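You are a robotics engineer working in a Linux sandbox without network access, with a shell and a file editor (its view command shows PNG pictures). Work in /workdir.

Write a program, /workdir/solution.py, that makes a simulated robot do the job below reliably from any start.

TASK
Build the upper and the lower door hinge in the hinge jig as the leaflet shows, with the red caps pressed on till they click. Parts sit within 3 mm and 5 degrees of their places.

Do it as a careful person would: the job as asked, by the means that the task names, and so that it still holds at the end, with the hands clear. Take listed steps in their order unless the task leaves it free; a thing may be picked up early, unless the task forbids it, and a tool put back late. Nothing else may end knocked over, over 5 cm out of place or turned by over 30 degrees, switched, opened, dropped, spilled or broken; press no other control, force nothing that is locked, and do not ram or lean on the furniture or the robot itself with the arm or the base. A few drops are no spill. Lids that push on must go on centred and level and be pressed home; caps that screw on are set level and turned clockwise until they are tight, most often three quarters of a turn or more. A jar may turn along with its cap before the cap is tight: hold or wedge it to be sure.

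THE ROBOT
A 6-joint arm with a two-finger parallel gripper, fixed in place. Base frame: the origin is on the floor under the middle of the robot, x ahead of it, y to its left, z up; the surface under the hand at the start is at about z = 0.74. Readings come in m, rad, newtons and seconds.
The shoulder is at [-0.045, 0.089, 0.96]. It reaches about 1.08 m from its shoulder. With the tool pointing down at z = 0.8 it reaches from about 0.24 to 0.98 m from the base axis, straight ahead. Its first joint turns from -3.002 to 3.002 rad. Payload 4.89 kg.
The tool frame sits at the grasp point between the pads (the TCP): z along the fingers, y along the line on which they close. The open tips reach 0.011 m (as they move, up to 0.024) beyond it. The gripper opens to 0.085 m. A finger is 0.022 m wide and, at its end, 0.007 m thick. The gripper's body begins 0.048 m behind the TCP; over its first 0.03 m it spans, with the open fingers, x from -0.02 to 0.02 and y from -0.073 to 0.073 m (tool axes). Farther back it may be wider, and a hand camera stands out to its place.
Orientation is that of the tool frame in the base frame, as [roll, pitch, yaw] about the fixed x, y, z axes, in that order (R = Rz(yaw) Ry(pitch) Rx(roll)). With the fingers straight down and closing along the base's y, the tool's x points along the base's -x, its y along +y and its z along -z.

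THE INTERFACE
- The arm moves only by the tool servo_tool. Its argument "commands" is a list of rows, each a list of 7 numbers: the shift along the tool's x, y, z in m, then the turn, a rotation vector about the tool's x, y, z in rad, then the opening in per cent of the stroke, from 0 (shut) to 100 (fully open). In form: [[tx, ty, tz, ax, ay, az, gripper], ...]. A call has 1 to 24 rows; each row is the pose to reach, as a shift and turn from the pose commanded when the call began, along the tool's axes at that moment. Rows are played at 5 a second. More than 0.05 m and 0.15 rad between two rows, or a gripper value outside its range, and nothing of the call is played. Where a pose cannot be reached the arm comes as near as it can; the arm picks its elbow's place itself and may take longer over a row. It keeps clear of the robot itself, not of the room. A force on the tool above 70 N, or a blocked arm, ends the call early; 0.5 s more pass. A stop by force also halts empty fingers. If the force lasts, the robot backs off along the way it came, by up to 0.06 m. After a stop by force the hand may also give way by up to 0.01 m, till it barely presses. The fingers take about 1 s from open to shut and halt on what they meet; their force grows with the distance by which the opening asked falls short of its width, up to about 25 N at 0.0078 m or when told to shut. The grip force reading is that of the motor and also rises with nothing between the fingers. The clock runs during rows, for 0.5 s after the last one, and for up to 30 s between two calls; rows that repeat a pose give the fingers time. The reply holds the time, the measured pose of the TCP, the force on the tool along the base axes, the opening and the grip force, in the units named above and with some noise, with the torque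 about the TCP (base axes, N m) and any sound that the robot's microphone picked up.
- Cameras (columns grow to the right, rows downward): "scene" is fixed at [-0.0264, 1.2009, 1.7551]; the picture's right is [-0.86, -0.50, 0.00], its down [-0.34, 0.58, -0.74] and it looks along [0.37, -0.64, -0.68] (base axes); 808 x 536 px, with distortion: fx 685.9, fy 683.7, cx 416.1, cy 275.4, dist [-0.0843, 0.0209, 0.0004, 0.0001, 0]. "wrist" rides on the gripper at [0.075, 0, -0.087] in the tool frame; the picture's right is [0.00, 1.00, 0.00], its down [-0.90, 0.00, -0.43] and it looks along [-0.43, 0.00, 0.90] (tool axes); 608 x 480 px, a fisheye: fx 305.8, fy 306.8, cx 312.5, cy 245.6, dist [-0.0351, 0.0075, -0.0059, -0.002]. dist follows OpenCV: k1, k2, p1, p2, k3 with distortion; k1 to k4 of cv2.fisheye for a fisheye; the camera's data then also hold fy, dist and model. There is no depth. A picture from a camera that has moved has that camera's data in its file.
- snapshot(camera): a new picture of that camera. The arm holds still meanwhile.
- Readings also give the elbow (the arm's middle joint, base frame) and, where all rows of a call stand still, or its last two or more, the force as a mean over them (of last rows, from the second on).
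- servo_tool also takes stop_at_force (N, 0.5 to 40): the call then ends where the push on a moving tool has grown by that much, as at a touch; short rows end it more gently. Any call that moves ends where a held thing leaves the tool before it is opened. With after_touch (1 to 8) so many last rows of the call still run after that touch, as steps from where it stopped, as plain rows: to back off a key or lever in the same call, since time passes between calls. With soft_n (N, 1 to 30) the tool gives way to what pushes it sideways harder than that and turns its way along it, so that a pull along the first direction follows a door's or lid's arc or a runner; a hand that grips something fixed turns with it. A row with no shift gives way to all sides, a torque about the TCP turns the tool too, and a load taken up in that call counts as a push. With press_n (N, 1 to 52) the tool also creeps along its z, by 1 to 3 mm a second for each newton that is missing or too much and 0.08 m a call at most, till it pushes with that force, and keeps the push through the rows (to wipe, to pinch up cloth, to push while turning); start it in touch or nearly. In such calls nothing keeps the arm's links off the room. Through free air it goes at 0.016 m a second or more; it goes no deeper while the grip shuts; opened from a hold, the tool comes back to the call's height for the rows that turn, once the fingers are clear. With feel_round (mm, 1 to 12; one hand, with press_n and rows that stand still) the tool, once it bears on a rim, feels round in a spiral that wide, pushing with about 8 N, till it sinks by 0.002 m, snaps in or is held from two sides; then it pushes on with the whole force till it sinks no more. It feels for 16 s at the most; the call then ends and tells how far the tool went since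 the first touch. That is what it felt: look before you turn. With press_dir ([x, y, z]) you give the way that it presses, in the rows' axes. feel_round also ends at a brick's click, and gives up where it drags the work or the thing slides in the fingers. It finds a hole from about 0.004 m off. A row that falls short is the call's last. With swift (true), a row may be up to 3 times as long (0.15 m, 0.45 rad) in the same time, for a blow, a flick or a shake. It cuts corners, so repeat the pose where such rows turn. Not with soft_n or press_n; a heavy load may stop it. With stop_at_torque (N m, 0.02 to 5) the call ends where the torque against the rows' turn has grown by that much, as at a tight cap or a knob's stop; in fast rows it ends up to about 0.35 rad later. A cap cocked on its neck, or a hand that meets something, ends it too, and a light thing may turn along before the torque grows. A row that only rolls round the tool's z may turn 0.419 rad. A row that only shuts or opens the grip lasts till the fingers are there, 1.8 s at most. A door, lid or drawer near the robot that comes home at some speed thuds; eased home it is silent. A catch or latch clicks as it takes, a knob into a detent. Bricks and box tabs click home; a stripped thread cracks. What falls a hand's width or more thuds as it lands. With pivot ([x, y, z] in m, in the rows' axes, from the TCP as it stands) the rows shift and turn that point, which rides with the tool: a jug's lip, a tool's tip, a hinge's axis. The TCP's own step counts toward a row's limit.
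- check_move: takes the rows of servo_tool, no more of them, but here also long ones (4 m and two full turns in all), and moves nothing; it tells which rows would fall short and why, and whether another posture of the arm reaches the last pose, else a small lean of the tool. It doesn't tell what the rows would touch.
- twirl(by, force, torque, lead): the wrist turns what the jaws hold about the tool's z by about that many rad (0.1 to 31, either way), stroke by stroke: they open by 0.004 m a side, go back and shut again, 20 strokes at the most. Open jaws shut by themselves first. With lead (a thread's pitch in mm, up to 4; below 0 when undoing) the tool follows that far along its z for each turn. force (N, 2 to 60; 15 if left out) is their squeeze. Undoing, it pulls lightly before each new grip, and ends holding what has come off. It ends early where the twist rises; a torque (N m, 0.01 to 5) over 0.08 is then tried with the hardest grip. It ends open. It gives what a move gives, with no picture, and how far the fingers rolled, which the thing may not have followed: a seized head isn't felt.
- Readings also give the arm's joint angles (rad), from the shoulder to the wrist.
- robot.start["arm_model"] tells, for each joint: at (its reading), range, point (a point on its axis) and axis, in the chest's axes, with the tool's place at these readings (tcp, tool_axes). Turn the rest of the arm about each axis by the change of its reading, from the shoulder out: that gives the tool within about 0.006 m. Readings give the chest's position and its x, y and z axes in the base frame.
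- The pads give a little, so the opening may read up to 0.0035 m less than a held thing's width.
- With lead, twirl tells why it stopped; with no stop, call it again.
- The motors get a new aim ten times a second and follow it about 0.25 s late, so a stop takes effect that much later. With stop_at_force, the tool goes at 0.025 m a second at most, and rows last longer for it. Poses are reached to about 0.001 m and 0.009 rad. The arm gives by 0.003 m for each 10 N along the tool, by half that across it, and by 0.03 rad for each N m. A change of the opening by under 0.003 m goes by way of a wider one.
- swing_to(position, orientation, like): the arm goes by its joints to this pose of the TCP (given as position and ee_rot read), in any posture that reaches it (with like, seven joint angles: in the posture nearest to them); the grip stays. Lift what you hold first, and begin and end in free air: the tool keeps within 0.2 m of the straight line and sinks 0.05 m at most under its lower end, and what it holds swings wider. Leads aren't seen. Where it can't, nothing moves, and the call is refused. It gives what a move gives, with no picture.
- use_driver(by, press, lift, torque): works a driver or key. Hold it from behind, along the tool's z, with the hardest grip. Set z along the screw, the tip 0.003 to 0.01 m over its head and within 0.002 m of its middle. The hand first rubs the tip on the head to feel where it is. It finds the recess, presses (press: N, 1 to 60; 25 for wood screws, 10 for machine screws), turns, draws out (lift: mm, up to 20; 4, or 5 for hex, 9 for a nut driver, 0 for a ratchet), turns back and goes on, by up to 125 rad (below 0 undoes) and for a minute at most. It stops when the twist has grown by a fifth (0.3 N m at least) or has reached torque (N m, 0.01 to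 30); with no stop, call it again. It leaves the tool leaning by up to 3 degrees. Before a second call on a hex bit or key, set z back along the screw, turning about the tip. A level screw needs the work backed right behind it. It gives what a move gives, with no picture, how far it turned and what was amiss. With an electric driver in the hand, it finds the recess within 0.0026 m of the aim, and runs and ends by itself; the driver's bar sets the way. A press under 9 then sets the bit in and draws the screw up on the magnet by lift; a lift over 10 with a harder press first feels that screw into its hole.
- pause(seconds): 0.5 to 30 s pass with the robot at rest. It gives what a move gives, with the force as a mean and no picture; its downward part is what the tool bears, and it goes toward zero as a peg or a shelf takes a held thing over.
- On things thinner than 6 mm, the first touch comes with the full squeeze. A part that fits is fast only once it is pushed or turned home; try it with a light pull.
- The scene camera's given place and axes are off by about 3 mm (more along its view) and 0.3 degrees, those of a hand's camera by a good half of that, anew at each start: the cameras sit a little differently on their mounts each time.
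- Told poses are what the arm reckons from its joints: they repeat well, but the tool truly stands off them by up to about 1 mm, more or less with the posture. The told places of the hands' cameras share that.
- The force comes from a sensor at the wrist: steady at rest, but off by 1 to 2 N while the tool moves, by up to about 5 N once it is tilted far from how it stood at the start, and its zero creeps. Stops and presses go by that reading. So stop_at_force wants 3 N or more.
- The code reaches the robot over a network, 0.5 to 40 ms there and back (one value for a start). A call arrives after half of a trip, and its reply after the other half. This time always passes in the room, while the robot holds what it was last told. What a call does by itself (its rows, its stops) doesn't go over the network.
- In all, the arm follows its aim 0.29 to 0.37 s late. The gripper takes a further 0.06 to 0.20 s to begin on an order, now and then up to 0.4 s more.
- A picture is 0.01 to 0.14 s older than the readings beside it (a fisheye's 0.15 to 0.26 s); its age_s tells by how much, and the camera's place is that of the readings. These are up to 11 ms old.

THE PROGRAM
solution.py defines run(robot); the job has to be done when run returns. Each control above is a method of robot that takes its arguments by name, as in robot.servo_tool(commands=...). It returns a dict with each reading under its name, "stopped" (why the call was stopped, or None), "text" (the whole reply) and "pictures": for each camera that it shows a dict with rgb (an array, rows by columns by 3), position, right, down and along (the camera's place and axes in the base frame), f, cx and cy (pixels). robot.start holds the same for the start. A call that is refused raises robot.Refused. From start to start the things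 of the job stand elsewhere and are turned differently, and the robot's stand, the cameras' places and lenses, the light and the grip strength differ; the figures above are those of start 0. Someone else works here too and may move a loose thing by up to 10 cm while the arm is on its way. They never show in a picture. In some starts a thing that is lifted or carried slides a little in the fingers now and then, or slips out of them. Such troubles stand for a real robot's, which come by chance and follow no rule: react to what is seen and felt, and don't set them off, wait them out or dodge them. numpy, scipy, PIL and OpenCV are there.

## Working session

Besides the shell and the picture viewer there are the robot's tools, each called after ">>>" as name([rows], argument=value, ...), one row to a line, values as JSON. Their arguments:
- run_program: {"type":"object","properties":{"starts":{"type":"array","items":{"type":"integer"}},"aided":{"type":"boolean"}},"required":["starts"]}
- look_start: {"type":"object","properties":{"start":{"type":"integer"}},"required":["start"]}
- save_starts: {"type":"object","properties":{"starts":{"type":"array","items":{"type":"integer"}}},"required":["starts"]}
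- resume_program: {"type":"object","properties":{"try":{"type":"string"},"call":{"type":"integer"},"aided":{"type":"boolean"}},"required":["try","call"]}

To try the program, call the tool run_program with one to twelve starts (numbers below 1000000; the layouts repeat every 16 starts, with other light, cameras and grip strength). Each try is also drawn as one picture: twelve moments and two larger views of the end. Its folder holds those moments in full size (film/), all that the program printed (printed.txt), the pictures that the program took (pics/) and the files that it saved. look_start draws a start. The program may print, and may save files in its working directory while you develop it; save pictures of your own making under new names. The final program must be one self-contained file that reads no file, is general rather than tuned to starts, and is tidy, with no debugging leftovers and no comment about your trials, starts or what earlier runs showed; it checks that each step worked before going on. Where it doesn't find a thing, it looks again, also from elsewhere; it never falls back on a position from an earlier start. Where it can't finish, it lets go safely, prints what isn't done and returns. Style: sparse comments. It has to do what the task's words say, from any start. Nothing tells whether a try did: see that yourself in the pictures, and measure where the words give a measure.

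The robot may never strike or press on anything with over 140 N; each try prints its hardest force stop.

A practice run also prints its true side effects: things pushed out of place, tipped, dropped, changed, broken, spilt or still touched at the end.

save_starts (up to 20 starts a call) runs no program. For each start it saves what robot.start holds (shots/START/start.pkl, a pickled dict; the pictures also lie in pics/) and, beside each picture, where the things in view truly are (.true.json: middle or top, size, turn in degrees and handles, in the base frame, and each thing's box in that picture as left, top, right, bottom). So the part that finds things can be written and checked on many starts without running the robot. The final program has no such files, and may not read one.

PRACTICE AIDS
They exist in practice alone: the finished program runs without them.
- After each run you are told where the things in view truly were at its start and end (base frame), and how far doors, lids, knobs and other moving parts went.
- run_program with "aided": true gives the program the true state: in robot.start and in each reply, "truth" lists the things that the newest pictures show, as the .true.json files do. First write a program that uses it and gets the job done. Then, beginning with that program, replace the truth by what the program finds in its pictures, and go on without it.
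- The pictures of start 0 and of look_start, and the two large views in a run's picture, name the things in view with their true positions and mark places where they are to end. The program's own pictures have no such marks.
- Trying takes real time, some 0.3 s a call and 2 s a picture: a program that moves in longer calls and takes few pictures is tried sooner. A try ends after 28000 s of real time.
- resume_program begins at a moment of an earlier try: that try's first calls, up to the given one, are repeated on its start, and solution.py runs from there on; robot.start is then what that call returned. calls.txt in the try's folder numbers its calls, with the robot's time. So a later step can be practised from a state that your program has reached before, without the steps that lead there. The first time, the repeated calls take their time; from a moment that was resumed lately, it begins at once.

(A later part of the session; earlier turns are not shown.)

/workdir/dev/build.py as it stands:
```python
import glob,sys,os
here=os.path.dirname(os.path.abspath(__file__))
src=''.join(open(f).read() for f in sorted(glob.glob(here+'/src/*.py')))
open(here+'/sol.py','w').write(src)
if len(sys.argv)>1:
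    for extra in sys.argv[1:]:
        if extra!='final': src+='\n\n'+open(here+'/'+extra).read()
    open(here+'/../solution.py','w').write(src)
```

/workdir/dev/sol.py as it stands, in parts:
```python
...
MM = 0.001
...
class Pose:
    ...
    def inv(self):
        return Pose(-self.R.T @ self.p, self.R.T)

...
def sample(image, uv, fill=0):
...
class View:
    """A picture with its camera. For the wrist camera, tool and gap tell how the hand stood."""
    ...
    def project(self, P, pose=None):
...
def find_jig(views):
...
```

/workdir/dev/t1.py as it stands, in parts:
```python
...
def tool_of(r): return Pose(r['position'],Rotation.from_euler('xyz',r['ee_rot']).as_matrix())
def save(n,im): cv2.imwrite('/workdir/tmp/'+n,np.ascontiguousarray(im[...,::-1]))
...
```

```bash
cd /workdir; cat dev/t1.py; cat dev/t3.py; cat dev/fitlib.py; cat solution.py
```

```text
from sol import *
import pickle
def tool_of(r): return Pose(r['position'],Rotation.from_euler('xyz',r['ee_rot']).as_matrix())
def save(n,im): cv2.imwrite('/workdir/tmp/'+n,np.ascontiguousarray(im[...,::-1]))
if __name__=='__main__':
    log,_=pickle.load(open('../runs/003_start0/log.pkl','rb'))
    M=MOUNT@Pose(np.array([1.72,2.39,-1.9])*MM)
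    out=[]
    for i in (3,41,43,46):
        v=View(log[i][2]['pictures']['wrist'],tool_of(log[i][1]),log[i][1]['finger_gap'],M)
        im=((v.rgb/255.)**.6*255).astype(np.uint8); e=grow(~v.open,1)&v.open; im[e]=(255,0,255); out.append(im[::-1,::-1])
    rows=[np.hstack(out[:3])]
    for s,c in ((8,'wrist'),(12,'scene')):
        d=pickle.load(open(f'../shots/{s}/start.pkl','rb')); v=View(d['pictures'][c],tool_of(d) if c=='wrist' else None)
        def cm(a,lo,hi): return cv2.applyColorMap((ramp(a,lo,hi)*255).astype(np.uint8),cv2.COLORMAP_TURBO)[...,::-1]
        rows.append(np.hstack([x[-480:,100:708] if c=='scene' else x[::-1,::-1] for x in (cm(v.red,-.2,.8),cm(v.blue,-1.2,.6),cm(v.light,-1.2,.8))]))
    save('a.png',np.vstack(rows))
from t1 import *
import json,time
allp=[]
for s in range(16):
    d=pickle.load(open(f'../shots/{s}/start.pkl','rb')); t=time.time()
    vs=[View(d['pictures']['scene']),View(d['pictures']['wrist'],tool_of(d))]
    J,q=find_jig(vs[:1]); J2,q2=find_jig(vs[1:]); B,qb=find_board(vs[:1],J); L,ql=find_leaflet(vs[:1],J)
    f=lambda P:f'{P.p[0]:.3f},{P.p[1]:.3f},{np.degrees(P.yaw):.0f}'
    T=json.load(open(f'../shots/{s}/pics/000_scene.true.json'))['things']
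    pts=J.inv()(np.array([x['centre'] for x in T if x['name'] not in('leaflet','peg board')])); allp.append(pts)
    print(s,'jig',f(J),round(q,2),'| wrist',f(J2),round(q2,2),'| board',f(B),round(qb,2),'| leaflet',f(L@Pose((0,.0965,0))),round(ql,2),'rel',f(J.inv()@L),'base',J.inv()(BASE_AXIS)[:2].round(2),round(time.time()-t,1))
allp=np.vstack(allp); print(allp.min(0),allp.max(0))
from geo import *
from scipy.optimize import least_squares
MM=1e-3
GAM=[2.2]
def box(x0,x1,y0,y1,z0,z1): return ('box',np.array([min(x0,x1),min(y0,y1),z0])*MM,np.array([max(x0,x1),max(y0,y1),z1])*MM)
def tube(ri,ro,z0,z1,x=0,y=0): return ('tube',np.array([x,y])*MM,np.array([ri,ro,z0,z1])*MM)
def inside(S,P):
    o=np.zeros(P.shape[:-1],bool)
    for k,a,b in S:
        if k=='box': o|=((P>a)&(P<b)).all(-1)
        else:
            r=np.hypot(P[...,0]-a[0],P[...,1]-a[1]); o|=(r>=b[0])&(r<b[1])&(P[...,2]>b[2])&(P[...,2]<b[3])
    return o
def blocked(S,P,eye,e=0.00025):
    D=eye-P; D=np.where(abs(D)<1e-9,1e-9,D); o=np.zeros(len(P),bool)
    for k,a,b in S:
        if k=='box':
            if (b-a).min()<2*e: continue
            t0=(a+e-P)/D; t1=(b-e-P)/D
            o|=np.maximum(np.minimum(t0,t1).max(1),0)<np.minimum(np.maximum(t0,t1).min(1),1)
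        else:
            t0=(b[2]+e-P[:,2])/D[:,2]; t1=(b[3]-e-P[:,2])/D[:,2]
            q=P[:,:2]-a; A=(D[:,:2]**2).sum(1); B=(q*D[:,:2]).sum(1); C=(q*q).sum(1)
            h=np.sqrt(np.maximum(B*B-A*(C-(b[1]-e)**2),0))
            lo=np.maximum(np.maximum(np.minimum(t0,t1),(-B-h)/A),0); hi=np.minimum(np.minimum(np.maximum(t0,t1),(-B+h)/A),1)
            far=np.maximum(A*lo*lo+2*B*lo+C,A*hi*hi+2*B*hi+C)
            o|=(lo<hi)&((far>(b[0]+e)**2)|(b[0]==0))
    return o
def samples(S,S0,step,eye):
    P=[];A=[];B=[];K=[]; I=np.eye(3)
    for (k,a,b),(_,a0,b0) in zip(S,S0):
        if k=='box':
            for i in range(3):
                j,l=(i+1)%3,(i+2)%3; n=int((b0[i]-a0[i])/step)
                if n<1: continue
                t=(np.arange(n)+1)/(n+1)
                for sj in (-1,1):
                    for sl in (-1,1):
                        p=np.zeros((n,3)); p[:,i]=a[i]+t*(b[i]-a[i]); p[:,j]=b[j] if sj>0 else a[j]; p[:,l]=b[l] if sl>0 else a[l]
                        P.append(p);A.append(np.tile(I[j]*sj,(n,1)));B.append(np.tile(I[l]*sl,(n,1)));K+=[0]*n
        else:
            for r,r0,sg in ((b[0],b0[0],-1),(b[1],b0[1],1)):
                if r0<=0: continue
                n=int(2*np.pi*r0/step*1.5); t=np.arange(n)*2*np.pi/n; d=np.stack([np.cos(t),np.sin(t),0*t],1)
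                for z,sz in ((b[2],-1),(b[3],1)):
                    P.append(d*r+[a[0],a[1],z]);A.append(d*sg);B.append(np.tile(I[2]*sz,(n,1)));K+=[0]*n
            q=eye[:2]-a; L=np.hypot(*q); n=int((b0[3]-b0[2])/step*1.5)
            if n and np.hypot(*(eye[:2]-a0))>b0[1]*1.5:
                t=(np.arange(n)+1)/(n+1)
                for sg in (-1,1):
                    an=np.arctan2(q[1],q[0])+sg*np.arccos(b[1]/L); d=np.array([np.cos(an),np.sin(an),0])
                    P.append(d*b[1]+[a[0],a[1],0]+np.outer(b[2]+t*(b[3]-b[2]),I[2]));A.append(np.tile(d,(n,1)));B.append(np.tile(np.cross(d,I[2]),(n,1)));K+=[1]*n
    return np.vstack(P),np.vstack(A),np.vstack(B),np.array(K)
def keep(S,P,A,B,K,eye,floor=None,e=0.0001):
    occ=[inside(S,P+e*(i*A+j*B)) for i,j in ((1,1),(1,-1),(-1,1))]
    conv=~(occ[0]|occ[1]|occ[2])
    sil=~inside(S,P+e*A)
    ok=np.where(K==1,sil,conv)
    return ok&~blocked(S,P,eye)
def feat(rgb):
    l=(rgb.astype(np.float32)/128)**GAM[0]*100/GAM[0]
    l=cv2.GaussianBlur(l,(0,0),0.6)
    return np.stack([l.mean(2),2*(l[...,0]-l[...,1]),1.5*(l[...,2]-l[...,1])],-1)
def search(F,uv,n,R,free=None):
    s=np.arange(-R-1,R+1.01,.5); t=np.stack([-n[:,1],n[:,0]],1)
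    prof=0
    for o in (-1,0,1):
        q=(uv[:,None]+s[None,:,None]*n[:,None]+o*t[:,None]).astype(np.float32)
        prof=prof+cv2.remap(F,q[...,0],q[...,1],cv2.INTER_CUBIC)/3
    g=np.linalg.norm(prof[:,2:]-prof[:,:-2],axis=-1); s=s[1:-1]
    pk=(g[:,1:-1]>=g[:,2:])&(g[:,1:-1]>g[:,:-2])
    sc=np.where(pk,np.sqrt(g[:,1:-1])*np.exp(-.5*(s[1:-1]/(R*.6))**2),0); i=sc.argmax(1)+1; r=np.arange(len(i))
    a,b,c=g[r,i-1],g[r,i],g[r,i+1]
    d=s[i]+.25*(a-c)/np.minimum(a-2*b+c,-1e-6)
    return d,np.where(sc.max(1)>0,b,0)
def fit(model,par,free,views,masks,Rs,step=0.002,verbose=True,gmin=4):
    """model(par,i)->(solids,R,p,fix)"""
    par=dict(par); Fs=[feat(v.rgb) for v in views]
    for R_ in Rs:
        obs=[]
        for i,v in enumerate(views):
            S,R,p,fix=model(par,i); v.mount(fix); eye=(v.p-p)@R
            P,A,B,K=samples(S,S,step,eye); ok=keep(S,P,A,B,K,eye)
            uv=v.project(P@R.T+p); t=v.project((P+1e-4*np.cross(A,B))@R.T+p)-uv; tn=np.linalg.norm(t,axis=1); t/=tn[:,None]+1e-12
            ok&=(uv>5).all(1)&(uv<[602,474]).all(1)&(tn>0.04)
            ok[ok]&=masks[i][uv[ok,1].astype(int),uv[ok,0].astype(int)]
            idx=np.where(ok)[0]
            if len(idx)==0: obs.append(None); continue
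            n=np.stack([-t[idx,1],t[idx,0]],1); d,g=search(Fs[i],uv[idx],n,R_)
            m=g>gmin
            obs.append((S,idx[m],uv[idx[m]]+d[m,None]*n[m],n[m],np.minimum(g[m]/15,1),eye,len(P)))
        def res(x):
            q=dict(par); q.update(zip(free,x)); out=[]
            for i,(v,o) in enumerate(zip(views,obs)):
                if o is None: continue
                S,R,p,fix=model(q,i); v.mount(fix)
                P=samples(S,o[0],step,o[5])[0][o[1]]
                out.append(((v.project(P@R.T+p)-o[2])*o[3]).sum(1))
            return np.concatenate(out)
        x=np.array([par[k] for k in free],float); r0=res(x)
        J=np.stack([(res(x+0.01*e)-r0)/0.01 for e in np.eye(len(x))],1); w0=np.concatenate([o[4] for o in obs if o]); dx=np.zeros(len(x))
        for _ in range(8):
            r=r0+J@dx; w=w0/(1+(r/(R_*.25))**2)
            H=J.T@(J*w[:,None])+0.3*np.eye(len(x)); dx=-np.linalg.solve(H,J.T@(w*r0))
        par.update(zip(free,x+dx))
    if verbose: print('n',len(r),'med',np.median(abs(r)).round(3),{k:round(float(par[k]),2) for k in free})
    return par
def draw(model,par,i,v,crop=None,sc=4,step=0.001):
    S,R,p,fix=model(par,i); v.mount(fix); eye=(v.p-p)@R
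    P,A,B,K=samples(S,S,step,eye); ok=keep(S,P,A,B,K,eye); uv=v.project(P[ok]@R.T+p)
    if crop is None:
        c=(uv.min(0)+uv.max(0))/2; h=60; crop=(int(c[0]-h),int(c[1]-h),2*h,2*h)
    elif np.isscalar(crop):
        c=(uv.min(0)+uv.max(0))/2; h=crop; crop=(int(c[0]-h),int(c[1]-h),2*h,2*h)
    x,y,w,h=crop
    im=cv2.warpAffine(v.rgb,np.array([[sc,0,(-x+.5)*sc-.5],[0,sc,(-y+.5)*sc-.5]],float),(w*sc,h*sc),flags=cv2.INTER_CUBIC)
    im=((im/255.)**.7*255).astype(np.uint8)
    for a in ((uv-[x,y]+.5)*sc-.5): cv2.circle(im,(int(round(a[0])),int(round(a[1]))),1,(255,0,255),-1)
    return np.ascontiguousarray(im[::-1,::-1])
def rz(a): return Rot.from_euler('z',a,degrees=True).as_matrix()
def fixof(q): return np.array([q['tx']*MM,q['ty']*MM,q['tz']*MM,q['rx']*.005,q['ry']*.005,q['rz']*.005])
import numpy as np, pickle
from scipy.spatial.transform import Rotation as Rot

def down(yaw, tilt=0.0):
    R = Rot.from_euler('z', yaw).as_matrix() @ np.diag([-1.0, 1, -1])
    return R @ Rot.from_euler('y', tilt).as_matrix()
def tip(g): return (10.9+np.sqrt(57.5**2-(g/2-5.65)**2)-44)/1000
def run(robot):
    s = robot.start
    st = {'r': s, 'p': np.array(s['position']), 'R': Rot.from_euler('xyz', s['ee_rot']).as_matrix(),'g':100}
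    log = []
    def go(p, R=None, g=None, hold=1, v=0.04, **kw):
        p = np.array(p, float); R = st['R'] if R is None else R
        g = st['g'] = st['g'] if g is None else g
        while True:
            p0, R0 = st['p'], st['R']
            d = R0.T @ (p - p0); w = Rot.from_matrix(R0.T @ R).as_rotvec()
            n = int(max(np.linalg.norm(d) / v, np.linalg.norm(w) / 0.14)) + 1
            k = min(n, 24-hold)
            rows = [[*(d * i / n), *(w * i / n), g] for i in range(1, k + 1)]
            rows += [rows[-1]] * hold
            st['r'] = r = robot.servo_tool(commands=rows, **kw)
            st['p'] = p0 + R0 @ d * k / n; st['R'] = R0 @ Rot.from_rotvec(w * k / n).as_matrix()
            if r['stopped']:
                print('   STOP', r['stopped'][:70], r['position'], r['force'])
                u = R0 @ d / (np.linalg.norm(d)+1e-9); st['p'] = p0 + u * (u @ (np.array(r['position']) - p0)); return r
            if k == n: return r
    def exact(p, R):
        go(p, R); out=[]
        for i in range(5):
            e = np.array(st['r']['position']) - p; out.append((e*1000).round(1)[:2].tolist())
            if np.hypot(*e[:2]) < 0.0003: break
            go(st['p'] - e*[1,1,0]*0.7)
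        print('   exact', out)
    def snap(tag):
        log.append((tag, st['r'], robot.snapshot(camera='wrist')))
    def show(tag):
        r = st['r']; print(tag, r['position'], r['ee_rot'], r.get('mean force', r['force']), r['torque'], r['finger_gap'], r['grip_force'], [l for l in r['text'].split('\n') if 'sound' in l or 'click' in l or 'hear' in l])
    H = 0.91
    J = np.array([0.58042, 0.2725, 0.7544]); ring = [J + [0, 0.0675, 0], J - [0, 0.0675, 0]]
    def job(tag, src, yaw, off, w, tz, dst, yaw2, press=False):
        print('==', tag)
        src = np.array(src) / 1000; o = (w + 16) / 0.85
        R = down(yaw); g = src + R @ off + [0, 0, tz / 1000 + tip(w)]
        go([*g[:2], H], R, o); exact(g + [0, 0, 0.02], R); go(g)
        go(g, g=0, hold=5); show('grip')
        go([*g[:2], H], hold=3); show('lift')
        R2 = down(yaw2); d = dst + R2 @ off + [0, 0, tz / 1000 + tip(w)]
        top = 0.7544 + (0.078 if 'pin' not in tag else 0.007) + tz / 1000 + tip(w)
        go([*d[:2], H], R2); exact(np.array([*d[:2], top]), R2); snap(tag); show('hover')
        go([*st['p'][:2], d[2] - 0.004], stop_at_force=4); go(st['p'], hold=2); show('down')
        print('   short by', round((st['r']['position'][2] - d[2]) * 1000, 1), np.round((np.array(st['r']['position']) - d) * 1000, 1))
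        if press:
            for k in range(12):
                go(st['p'] - [0, 0, 0.0015], hold=2); show('press')
                if st['r']['force'][2] > 35: break
            go(st['p'] + [0, 0, 0.009])
        snap(tag + ' down')
        go(st['p'], g=(w + 10) / 0.85, hold=3); go([*st['p'][:2], H]); show('left')
    Z = np.zeros(3); d2r = np.pi / 180
    job('pin', (355, 508, 740), 0, Z, 10, 48, ring[0], 0)
    job('pin', (499.5, 727.8, 740), 0, Z, 10, 48, ring[1], 0)
    job('sbr', (596.0, -190.4, 740), (66.27 + 90) * d2r, np.array([-0.04, 0, 0]), 56, 16, ring[0] + [0, 0, 0.005], 0)
    job('lbr', (632.5, -69.5, 740), (-31.49 + 90) * d2r, np.array([-0.06, 0, 0]), 56, 16, ring[1] + [0, 0, 0.005], 0)
    job('bush', (400, 445, 740), 0, Z, 14, 6, ring[0] + [0, 0, 0.025], 0)
    job('bush', (483, 608.6, 740), 0, Z, 14, 6, ring[1] + [0, 0, 0.025], 0)
    job('sleaf', (438.7, 103.5, 740), (-147.4 + 90) * d2r, np.array([-0.04, 0, 0]), 48, 16, ring[0] + [0, 0, 0.029], -np.pi / 2)
    job('lleaf', (359.9, -76.6, 740), (29.94 + 90) * d2r, np.array([-0.06, 0, 0]), 48, 16, ring[1] + [0, 0, 0.029], -np.pi / 2)
    job('top', (573, 471, 750), 0, Z, 24, 12.5, ring[0] + [0, 0, 0.043], 0)
    job('top', (574.9, 523, 750), 0, Z, 24, 12.5, ring[1] + [0, 0, 0.043], 0)
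    job('washer', (641.2, 572.9, 759), np.pi / 2, Z, 26, -1, ring[0] + [0, 0, 0.059], np.pi / 2)
    job('washer', (643, 625, 759), np.pi / 2, Z, 26, -1, ring[1] + [0, 0, 0.059], np.pi / 2)
    job('cap', (370, 357, 740), 0, Z, 22, 3, ring[0] + [0, 0, 0.063], 0, True)
    job('cap', (483.4, 405.8, 740), 0, Z, 22, 3, ring[1] + [0, 0, 0.063], 0, True)
    go([0.55, 0.27, 0.88], down(0), 100); snap('end')
    pickle.dump(log, open('log.pkl', 'wb'))
    print('\n' * 3 + ' ' * 3000)
```

View /workdir/start0/pics/000_scene.png

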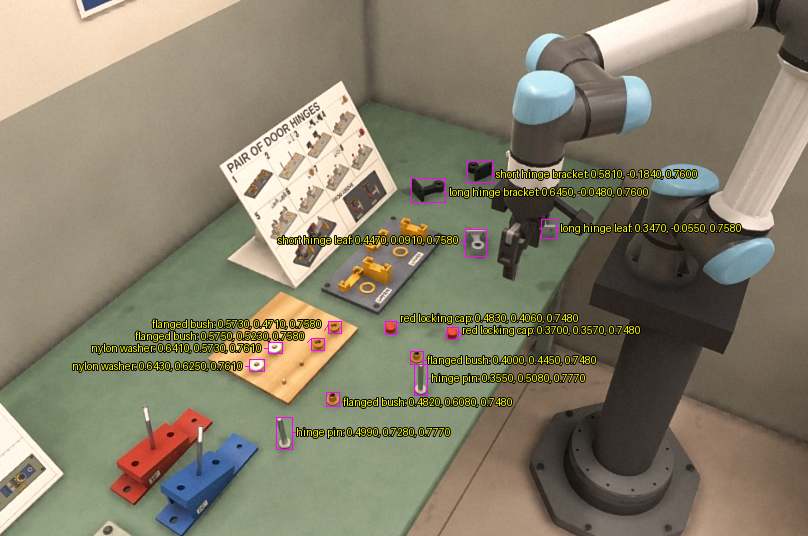

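View /workdir/start0/pics/000_wrist.png

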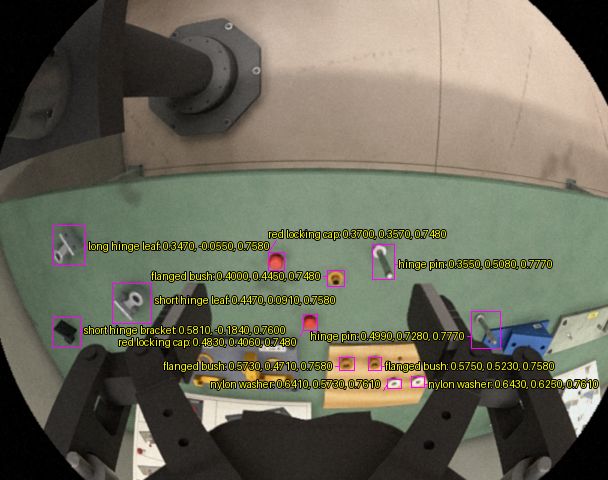

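```bash
cd /workdir; python -c "
import pickle,json
d=pickle.load(open('shots/0/start.pkl','rb'))
for k,v in d.items():
    if k=='pictures':
        for c,p in v.items(): print(c,{a:b for a,b in p.items() if a!='rgb'})
    else: print(k,v)
print(json.dumps(json.load(open('shots/0/pics/000_scene.true.json')))[:3000])
"; ls runs/004_start0 runs/004_start0/*|head -60; head -30 runs/004_start0/calls.txt
```

```text
stopped None
text t: 0.0
position: [0.2322, 0.4086, 1.0485]
ee_rot: [3.14, 0.0, 3.142]
force: [0.0, 0.0, 0.0]
torque: [0.0, 0.0, 0.0]
finger_gap: 0.0853
grip_force: 0.0
joint angles: [0.864, -0.14, 0.0, 1.943, 1.805, 1.571, 0.866]
elbow: [0.0161, -0.0401, 1.3811]
chest position: [-0.0001, -0.0001, 0.96]
chest axes: [[1.0, 0.0, 0.0], [0.0, 1.0, 0.0], [0.0, 0.0, 1.0]]
t 0.0
position [0.2322, 0.4086, 1.0485]
ee_rot [3.14, 0.0, 3.142]
force [0.0, 0.0, 0.0]
torque [0.0, 0.0, 0.0]
finger_gap 0.0853
grip_force 0.0
joint angles [0.864, -0.14, 0.0, 1.943, 1.805, 1.571, 0.866]
elbow [0.0161, -0.0401, 1.3811]
chest position [-0.0001, -0.0001, 0.96]
chest axes [[1.0, 0.0, 0.0], [0.0, 1.0, 0.0], [0.0, 0.0, 1.0]]
scene {'position': array([-0.0264,  1.2009,  1.7551]), 'right': array([-0.8632, -0.5048,  0.    ]), 'down': array([-0.341 ,  0.5831, -0.7374]), 'along': array([ 0.3722, -0.6365, -0.6755]), 'f': 685.9, 'cx': 416.1, 'cy': 275.4, 'fy': 683.7, 'dist': array([-0.0843,  0.0209,  0.0004,  0.0001,  0.    ]), 'model': 'radial', 'age_s': 0.075}
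wrist {'position': array([0.1569, 0.4095, 1.1365]), 'right': array([-1.1e-03,  1.0e+00,  7.0e-04]), 'down': array([9.023e-01, 7.000e-04, 4.312e-01]), 'along': array([ 0.4312,  0.0011, -0.9023]), 'f': 305.8, 'cx': 312.5, 'cy': 245.6, 'fy': 306.8, 'dist': array([-0.0351,  0.0075, -0.0059, -0.002 ]), 'model': 'fisheye', 'age_s': 0.16}
arm_model {'at': [0.86464, -0.13945, 0.0, 1.94342, 1.80502, 1.57045, 0.86481], 'range': [[-2.96706, 2.96706], [-1.65806, 1.95477], [0.0, 0.0], [0.03491, 2.86234], [-1.15192, 4.76475], [-2.96706, 2.96706], [-3.05433, 3.05433]], 'point': [[0.06, 0.0, 0.0], [-0.045, 0.0895, 0.0], [-0.045, 0.0895, 0.0], [0.0163, -0.0404, 0.4209], [0.2638, 0.2498, 0.3303], [0.1672, 0.3322, 0.3303], [0.2321, 0.4084, 0.2304]], 'axis': [[0.0, 0.0, 1.0], [-0.7609, 0.6489, 0.0], [0.0, 0.0, 0.0], [-0.7609, 0.6489, 0.0], [0.7609, -0.6489, 0.0], [-0.6489, -0.7609, -0.0011], [0.0005, 0.001, -1.0]], 'slides': [False, False, False, False, False, False, False], 'tcp': [0.2322, 0.4085, 0.0884], 'tool_axes': [[-1.0, 0.0002, -0.0005], [0.0002, 1.0, 0.001], [0.0005, 0.001, -1.0]]}
{"time_s": 0.0, "things": [{"name": "hinge pin", "centre": [0.499, 0.728, 0.777], "size": [0.022, 0.021, 0.074], "yaw": -43.0, "tilt": 0, "foot_top_z": [0.74, 0.814], "box": [276, 417, 292, 449]}, {"name": "short hinge bracket", "centre": [0.581, -0.184, 0.76], "size": [0.056, 0.058, 0.04], "yaw": 66.0, "tilt": 0, "foot_top_z": [0.74, 0.78], "box": [467, 161, 492, 182]}, {"name": "short hinge leaf", "centre": [0.447, 0.091, 0.758], "size": [0.048, 0.058, 0.036], "yaw": -147.0, "tilt": 0, "foot_top_z": [0.74, 0.776], "box": [465, 229, 486, 256]}, {"name": "flanged bush", "centre": [0.4, 0.445, 0.748], "size": [0.024, 0.023, 0.016], "yaw": 130.0, "tilt": 0, "foot_top_z": [0.74, 0.756], "box": [410, 351, 423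, 364]}, {"name": "flanged bush", "centre": [0.575, 0.523, 0.758], "size": [0.024, 0.023, 0.016], "yaw": -92.0, "tilt": 180, "foot_top_z": [0.75, 0.766], "box": [311, 338, 324, 350]}, {"name": "nylon washer", "centre": [0.643, 0.625, 0.761], "size": [0.026, 0.025, 0.004], "yaw": -92.0, "tilt": 0, "foot_top_z": [0.759, 0.763], "box": [249, 359, 264, 371]}, {"name": "hinge pin", "centre": [0.355, 0.508, 0.777], "size": [0.022, 0.021, 0.074], "yaw": -76.0, "tilt": 0, "foot_top_z": [0.74, 0.814], "box": [414, 364, 427, 395]}, {"name": "long hinge bracket", "centre": [0.645, -0.048, 0.76], "size": [0.056, 0.078, 0.04], "yaw": -31.0, "tilt": 0, "foot_top_z": [0.74, 0.78], "box": [411, 178, 445, 202]}, {"name": "long hinge leaf", "centre": [0.347, -0.055, 0.758], "size": [0.048, 0.078, 0.036], "yaw": 30.0, "tilt": 0, "foot_top_z": [0.74, 0.776], "box": [541, 219, 556, 238]}, {"name": "flanged bush", "centre": [0.482, 0.608, 0.748], "size": [0.024, 0.023, 0.016], "yaw": 30.0, "tilt": 0, "foot_top_z": [0.74, 0.756], "box": [326, 392, 339, 406]}, {"name": "flanged bush", "centre": [0.573, 0.471, 0.758], "size": [0.024, 0.023, 0.016], "yaw": -92.0, "tilt": 180, "foot_top_z": [0.75, 0.766], "box": [328, 321, 341, 333]}, {"name": "nylon washer", "centre": [0.641, 0.573, 0.761], "size": [0.026, 0.025, 0.004], "yaw": -92.0, "tilt": 0, "foot_top_z": [0.759, 0.763], "box": [268, 342, 282, 353]}, {"name": "red locking cap", "centre": [0.37, 0.357, 0.748], "size": [0.022, 0.021, 0.016], "yaw": -172.0, "tilt": 0, "foot_top_z": [0.74, 0.756], "box": [447, 327, 458, 339]}, {"name": "red locking cap", "centre": [0.483, 0.406, 0.748], "size": [0.022, 0.021, 0.016], "yaw": -97.0, "tilt": 0, "foot_top_z": [0.74, 0.756], "box": [385, 321, 396, 334]}]}
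runs/004_start0/calls.txt
runs/004_start0/film.png
runs/004_start0/log.pkl
runs/004_start0/printed.txt
runs/004_start0/solution.py

runs/004_start0:
calls.txt
film
film.png
log.pkl
pics
printed.txt
solution.py

runs/004_start0/film:
00_0s.png
01_23s.png
02_46s.png
03_81s.png
04_103s.png
05_132s.png
06_166s.png
07_207s.png
08_258s.png
09_356s.png
10_442s.png
11_518s.png

runs/004_start0/pics:
000_scene.json
000_scene.png
000_wrist.json
000_wrist.png
016_wrist.json
016_wrist.png
019_wrist.json
019_wrist.png
044_wrist.json
044_wrist.png
047_wrist.json
047_wrist.png
073_wrist.json
073_wrist.png
077_wrist.json
077_wrist.png
102_wrist.json
102_wrist.png
105_wrist.json
105_wrist.png
129_wrist.json
129_wrist.png
132_wrist.json
132_wrist.png
155_wrist.json
155_wrist.png
159_wrist.json
159_wrist.png
181_wrist.json
181_wrist.png
1 2.1 s servo_tool
2 3.3 s servo_tool
3 4.4 s servo_tool
4 6.6 s servo_tool
5 8.5 s servo_tool
6 10.9 s servo_tool
7 12.2 s servo_tool
8 13.2 s servo_tool
9 14.3 s servo_tool
10 15.3 s servo_tool
11 16.4 s servo_tool
12 17.4 s servo_tool
13 17.4 s snapshot
14 18.6 s servo_tool
15 19.8 s servo_tool
16 19.8 s snapshot
17 21.5 s servo_tool
18 22.9 s servo_tool
19 25.8 s servo_tool
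20 27.0 s servo_tool
21 28.1 s servo_tool
22 29.1 s servo_tool
23 30.2 s servo_tool
24 31.2 s servo_tool
25 32.2 s servo_tool
26 33.3 s servo_tool
27 35.5 s servo_tool
28 37.4 s servo_tool
29 41.0 s servo_tool
30 42.3 s servo_tool
```

```bash
cd /workdir; grep -v '^\s*$' runs/004_start0/printed.txt | cut -c1-190 | head -40; python -c "
import pickle,json
for s in range(16):
    d=pickle.load(open(f'shots/{s}/start.pkl','rb')); print(s,d['chest position'],d['position'],d['joint angles'],d['arm_model']['point'][0], d['pictures']['scene']['position'])
"
```

```text
== pin
   exact [[0.0, -0.2]]
grip [0.3551, 0.5078, 0.8125] [-3.14, -0.002, 3.141] [0.16, 0.02, 0.39] [0.06, 0.01, 0.0] 0.0096 24.5 []
lift [0.355, 0.5078, 0.9093] [-3.14, -0.002, 3.141] [-0.07, -0.28, -0.57] [0.02, 0.02, -0.01] 0.0096 24.9 []
   exact [[0.1, -0.6], [-0.3, 0.3], [0.1, -0.7], [-0.3, 0.4], [-0.3, 0.3]]
hover [0.5804, 0.3397, 0.8337] [-3.14, -0.002, 3.141] [0.0, 0.0, -0.7] [-0.01, -0.01, 0.0] 0.0096 25.1 []
   STOP stopped in row 2: the force on the tool changed by as much as was aske [0.5805, 0.3399, 0.8295] [0.8, 0.1, -0.8]
down [0.5805, 0.3399, 0.8296] [-3.14, -0.002, 3.141] [0.34, 0.16, -0.63] [-0.05, 0.07, 0.01] 0.0096 24.9 []
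   short by 2.8 [ 0.1 -0.1  2.8]
left [0.5803, 0.34, 0.9098] [-3.14, -0.002, 3.141] [0.0, 0.1, -0.3] [-0.03, -0.01, 0.0] 0.02 0.0 []
== pin
   exact [[-0.6, -0.4], [0.4, 0.2], [-0.6, -0.3], [0.5, 0.2], [-0.2, -0.5]]
grip [0.4989, 0.7274, 0.812] [-3.14, -0.002, 3.141] [0.04, 0.3, 0.45] [0.01, -0.01, 0.0] 0.0099 25.4 []
lift [0.4989, 0.7277, 0.9093] [-3.14, -0.002, 3.141] [0.03, 0.08, -0.35] [0.0, 0.0, 0.0] 0.0099 24.7 []
   exact [[-0.5, -0.4], [-0.5, -0.4], [0.4, 0.1], [0.4, -0.0], [-0.3, -0.3]]
hover [0.5801, 0.2048, 0.8342] [-3.14, -0.002, 3.141] [0.0, 0.1, -0.5] [-0.01, -0.02, 0.01] 0.0099 25.5 []
   STOP stopped in row 2: the force on the tool changed by as much as was aske [0.5798, 0.2054, 0.8256] [-0.1, -0.2, 0.6]
down [0.5798, 0.2054, 0.8256] [-3.14, -0.002, 3.141] [-0.02, 0.01, 0.27] [0.0, -0.04, 0.0] 0.0099 25.0 []
   short by -1.2 [-0.6  0.4 -1.2]
left [0.5794, 0.2054, 0.9103] [-3.14, 0.0, 3.141] [0.3, 0.3, -0.4] [-0.04, 0.02, -0.01] 0.0195 0.1 []
== sbr
   exact [[0.8, 28.5], [-0.5, 20.5], [-1.2, 15.2], [-1.8, 6.5], [-1.8, 6.5]]
grip [0.5672, -0.1198, 0.7763] [3.121, -0.001, -0.653] [-0.08, 0.06, 0.15] [0.0, -0.01, 0.0] 0.0 20.6 []
lift [0.5688, -0.1175, 0.9106] [3.121, -0.001, -0.653] [-0.29, 0.49, 0.49] [-0.01, -0.05, -0.02] 0.0 19.9 []
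   exact [[130.1, 26.4], [37.3, 29.7], [7.1, 16.8], [-0.9, 6.2], [-0.8, 1.6]]
hover [0.62, 0.3405, 0.8604] [-3.119, -0.007, 2.901] [0.0, 0.0, 0.1] [0.01, -0.01, -0.01] 0.0 20.3 []
   STOP stopped in row 3: the force on the tool changed by as much as was aske [0.6185, 0.3391, 0.7846] [0.3, 0.0, 0.7]
down [0.6185, 0.3391, 0.7846] [-3.119, -0.007, 2.901] [0.46, 0.1, 0.36] [0.06, 0.06, 0.01] 0.0 20.0 []
   short by -10.7 [ -1.9  -0.9 -10.7]
left [0.6205, 0.3418, 0.9097] [-3.121, -0.005, 2.905] [0.5, 0.1, -0.2] [-0.02, 0.06, -0.01] 0.0663 0.0 []
== lbr
   exact [[42.5, 25.0], [8.8, 15.9], [1.0, 6.5], [-1.1, 2.1], [-1.0, -0.3]]
grip [0.7056, 0.0064, 0.7815] [-3.138, -0.021, -2.365] [-0.09, -0.41, 0.52] [0.0, 0.05, 0.01] 0.0 14.9 []
lift [0.7076, 0.0094, 0.915] [-3.138, -0.021, -2.365] [-0.26, 0.29, 0.09] [-0.05, 0.0, -0.02] 0.0 20.0 []
   exact [[97.2, 26.2], [26.3, 24.4], [4.8, 11.9], [-0.5, 5.3], [-0.7, 1.4]]
hover [0.6397, 0.2052, 0.8705] [-3.115, -0.009, 2.899] [0.0, 0.4, -0.3] [-0.05, 0.01, 0.0] 0.0 19.5 []
down [0.6382, 0.2036, 0.7938] [-3.115, -0.009, 2.899] [0.17, 0.02, 0.17] [0.01, 0.0, -0.01] 0.0 19.4 []
   short by -1.5 [-2.2 -1.4 -1.5]
left [0.6401, 0.2057, 0.9118] [-3.115, -0.007, 2.899] [0.1, 0.2, -0.4] [-0.02, 0.01, -0.01] 0.0663 0.0 []
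== bush
0 [-0.0001, -0.0001, 0.96] [0.2322, 0.4086, 1.0485] [0.864, -0.14, 0.0, 1.943, 1.805, 1.571, 0.866] [0.06, 0.0, 0.0] [-0.0264  1.2009  1.7551]
1 [0.0001, 0.0001, 0.9599] [0.2899, -0.4859, 1.0739] [-1.381, 0.082, 0.0, 1.663, 1.744, 1.571, -1.381] [0.06, 0.0, 0.0] [0.4874 0.0889 1.5465]
2 [-0.0, -0.0001, 0.96] [0.1109, 0.5598, 1.0032] [1.237, 0.183, 0.0, 1.733, 1.913, 1.569, 1.241] [0.06, 0.0, 0.0] [0.4098 1.0137 1.6293]
3 [0.0001, 0.0001, 0.9599] [0.26, 0.5482, 1.0476] [0.99, 0.202, 0.0, 1.59, 1.792, 1.571, 0.99] [0.06, 0.0, 0.0] [0.2524 0.6484 1.7094]
4 [-0.0002, 0.0001, 0.9601] [0.5405, 0.3052, 1.0002] [0.328, 0.201, 0.0, 1.719, 1.92, 1.573, 0.325] [0.06, 0.0, 0.0] [0.2817 0.8822 1.6336]
5 [0.0, 0.0, 0.9599] [0.56, -0.0292, 1.1012] [-0.33, -0.017, 0.0, 1.695, 1.679, 1.571, -0.328] [0.06, 0.0, 0.0] [0.0315 0.7075 1.7305]
6 [0.0, -0.0002, 0.9601] [0.2281, 0.5415, 1.0528] [1.031, 0.161, 0.0, 1.628, 1.789, 1.571, 1.031] [0.06, 0.0, 0.0] [0.2594 0.9079 1.453 ]
7 [0.0002, 0.0, 0.96] [0.1498, 0.4091, 1.0068] [1.028, -0.173, 0.0, 2.08, 1.908, 1.571, 1.028] [0.06, 0.0, 0.0] [0.4535 1.0375 1.4203]
8 [0.0001, 0.0, 0.96] [0.4706, 0.2677, 1.0257] [0.302, -0.005, 0.0, 1.881, 1.874, 1.571, 0.302] [0.06, 0.0, 0.0] [0.1654 0.7428 1.9415]
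9 [-0.0002, 0.0, 0.96] [0.5511, 0.1278, 1.0345] [-0.012, 0.031, 0.0, 1.819, 1.848, 1.571, -0.009] [0.06, 0.0, 0.0] [0.2987 0.8043 1.6095]
10 [0.0001, 0.0, 0.96] [0.1588, 0.4306, 1.0443] [1.037, -0.141, 0.0, 1.955, 1.815, 1.569, 1.035] [0.06, 0.0, 0.0] [ 0.1494 -0.3162  1.6232]
11 [0.0, 0.0001, 0.9601] [0.5249, 0.1343, 1.0614] [0.0, -0.042, 0.0, 1.82, 1.777, 1.571, 0.0] [0.06, 0.0, 0.0] [0.2265 0.9085 1.4136]
12 [-0.0001, -0.0001, 0.9598] [0.28, 0.5026, 1.0733] [0.911, 0.108, 0.0, 1.635, 1.744, 1.571, 0.911] [0.06, 0.0, 0.0] [0.3826 0.8552 1.6427]
13 [0.0002, 0.0001, 0.96] [0.5993, -0.1253, 1.0616] [-0.473, 0.126, 0.0, 1.646, 1.772, 1.571, -0.473] [0.06, 0.0, 0.0] [0.0132 0.6684 1.433 ]
14 [0.0, -0.0, 0.96] [0.366, 0.4292, 1.0137] [0.695, 0.091, 0.0, 1.812, 1.904, 1.571, 0.693] [0.06, 0.0, 0.0] [0.2345 0.9231 1.5018]
15 [0.0001, -0.0, 0.96] [0.3811, -0.3453, 1.005] [-1.11, -0.037, 0.0, 1.967, 1.934, 1.571, -1.114] [0.06, 0.0, 0.0] [0.5919 0.5309 1.5115]
```

```bash
cd /workdir/dev; python build.py; cat > t4.py <<'E'
from t1 import *
import json
ims=[]
for s in range(16):
    d=pickle.load(open(f'../shots/{s}/start.pkl','rb'))
    v=View(d['pictures']['scene']); J,q=find_jig([v])
    if s==8: J,q=find_jig([View(d['pictures']['wrist'],tool_of(d))])
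    xs=np.arange(-800,900,4); ys=np.arange(600,-500,-4)
    P=J(np.stack([*np.meshgrid(xs,ys),np.full((len(ys),len(xs)),-14)],-1)*MM)
    im=sample(v.rgb,v.project(P)).copy()
    T=json.load(open(f'../shots/{s}/pics/000_scene.true.json'))['things']
    for x in T:
        p=J.inv()(x['centre'])/MM; cv2.circle(im,(int((p[0]+800)/4),int((600-p[1])/4)),7,(255,0,255),1)
    for gx in (-500,0,500,700): cv2.line(im,(int((gx+800)/4),0),(int((gx+800)/4),12),(255,255,0),1)
    for gy in (-250,0,250,500): cv2.line(im,(0,int((600-gy)/4)),(12,int((600-gy)/4)),(255,255,0),1)
    cv2.putText(im,f'{s} q{q:.2f}',(15,25),0,.6,(255,255,0),2)
    ims.append(im)
save('a.png',np.vstack([np.hstack(ims[i:i+4]) for i in range(0,16,4)]))
E
python t4.py
```

```text
(no output)
```

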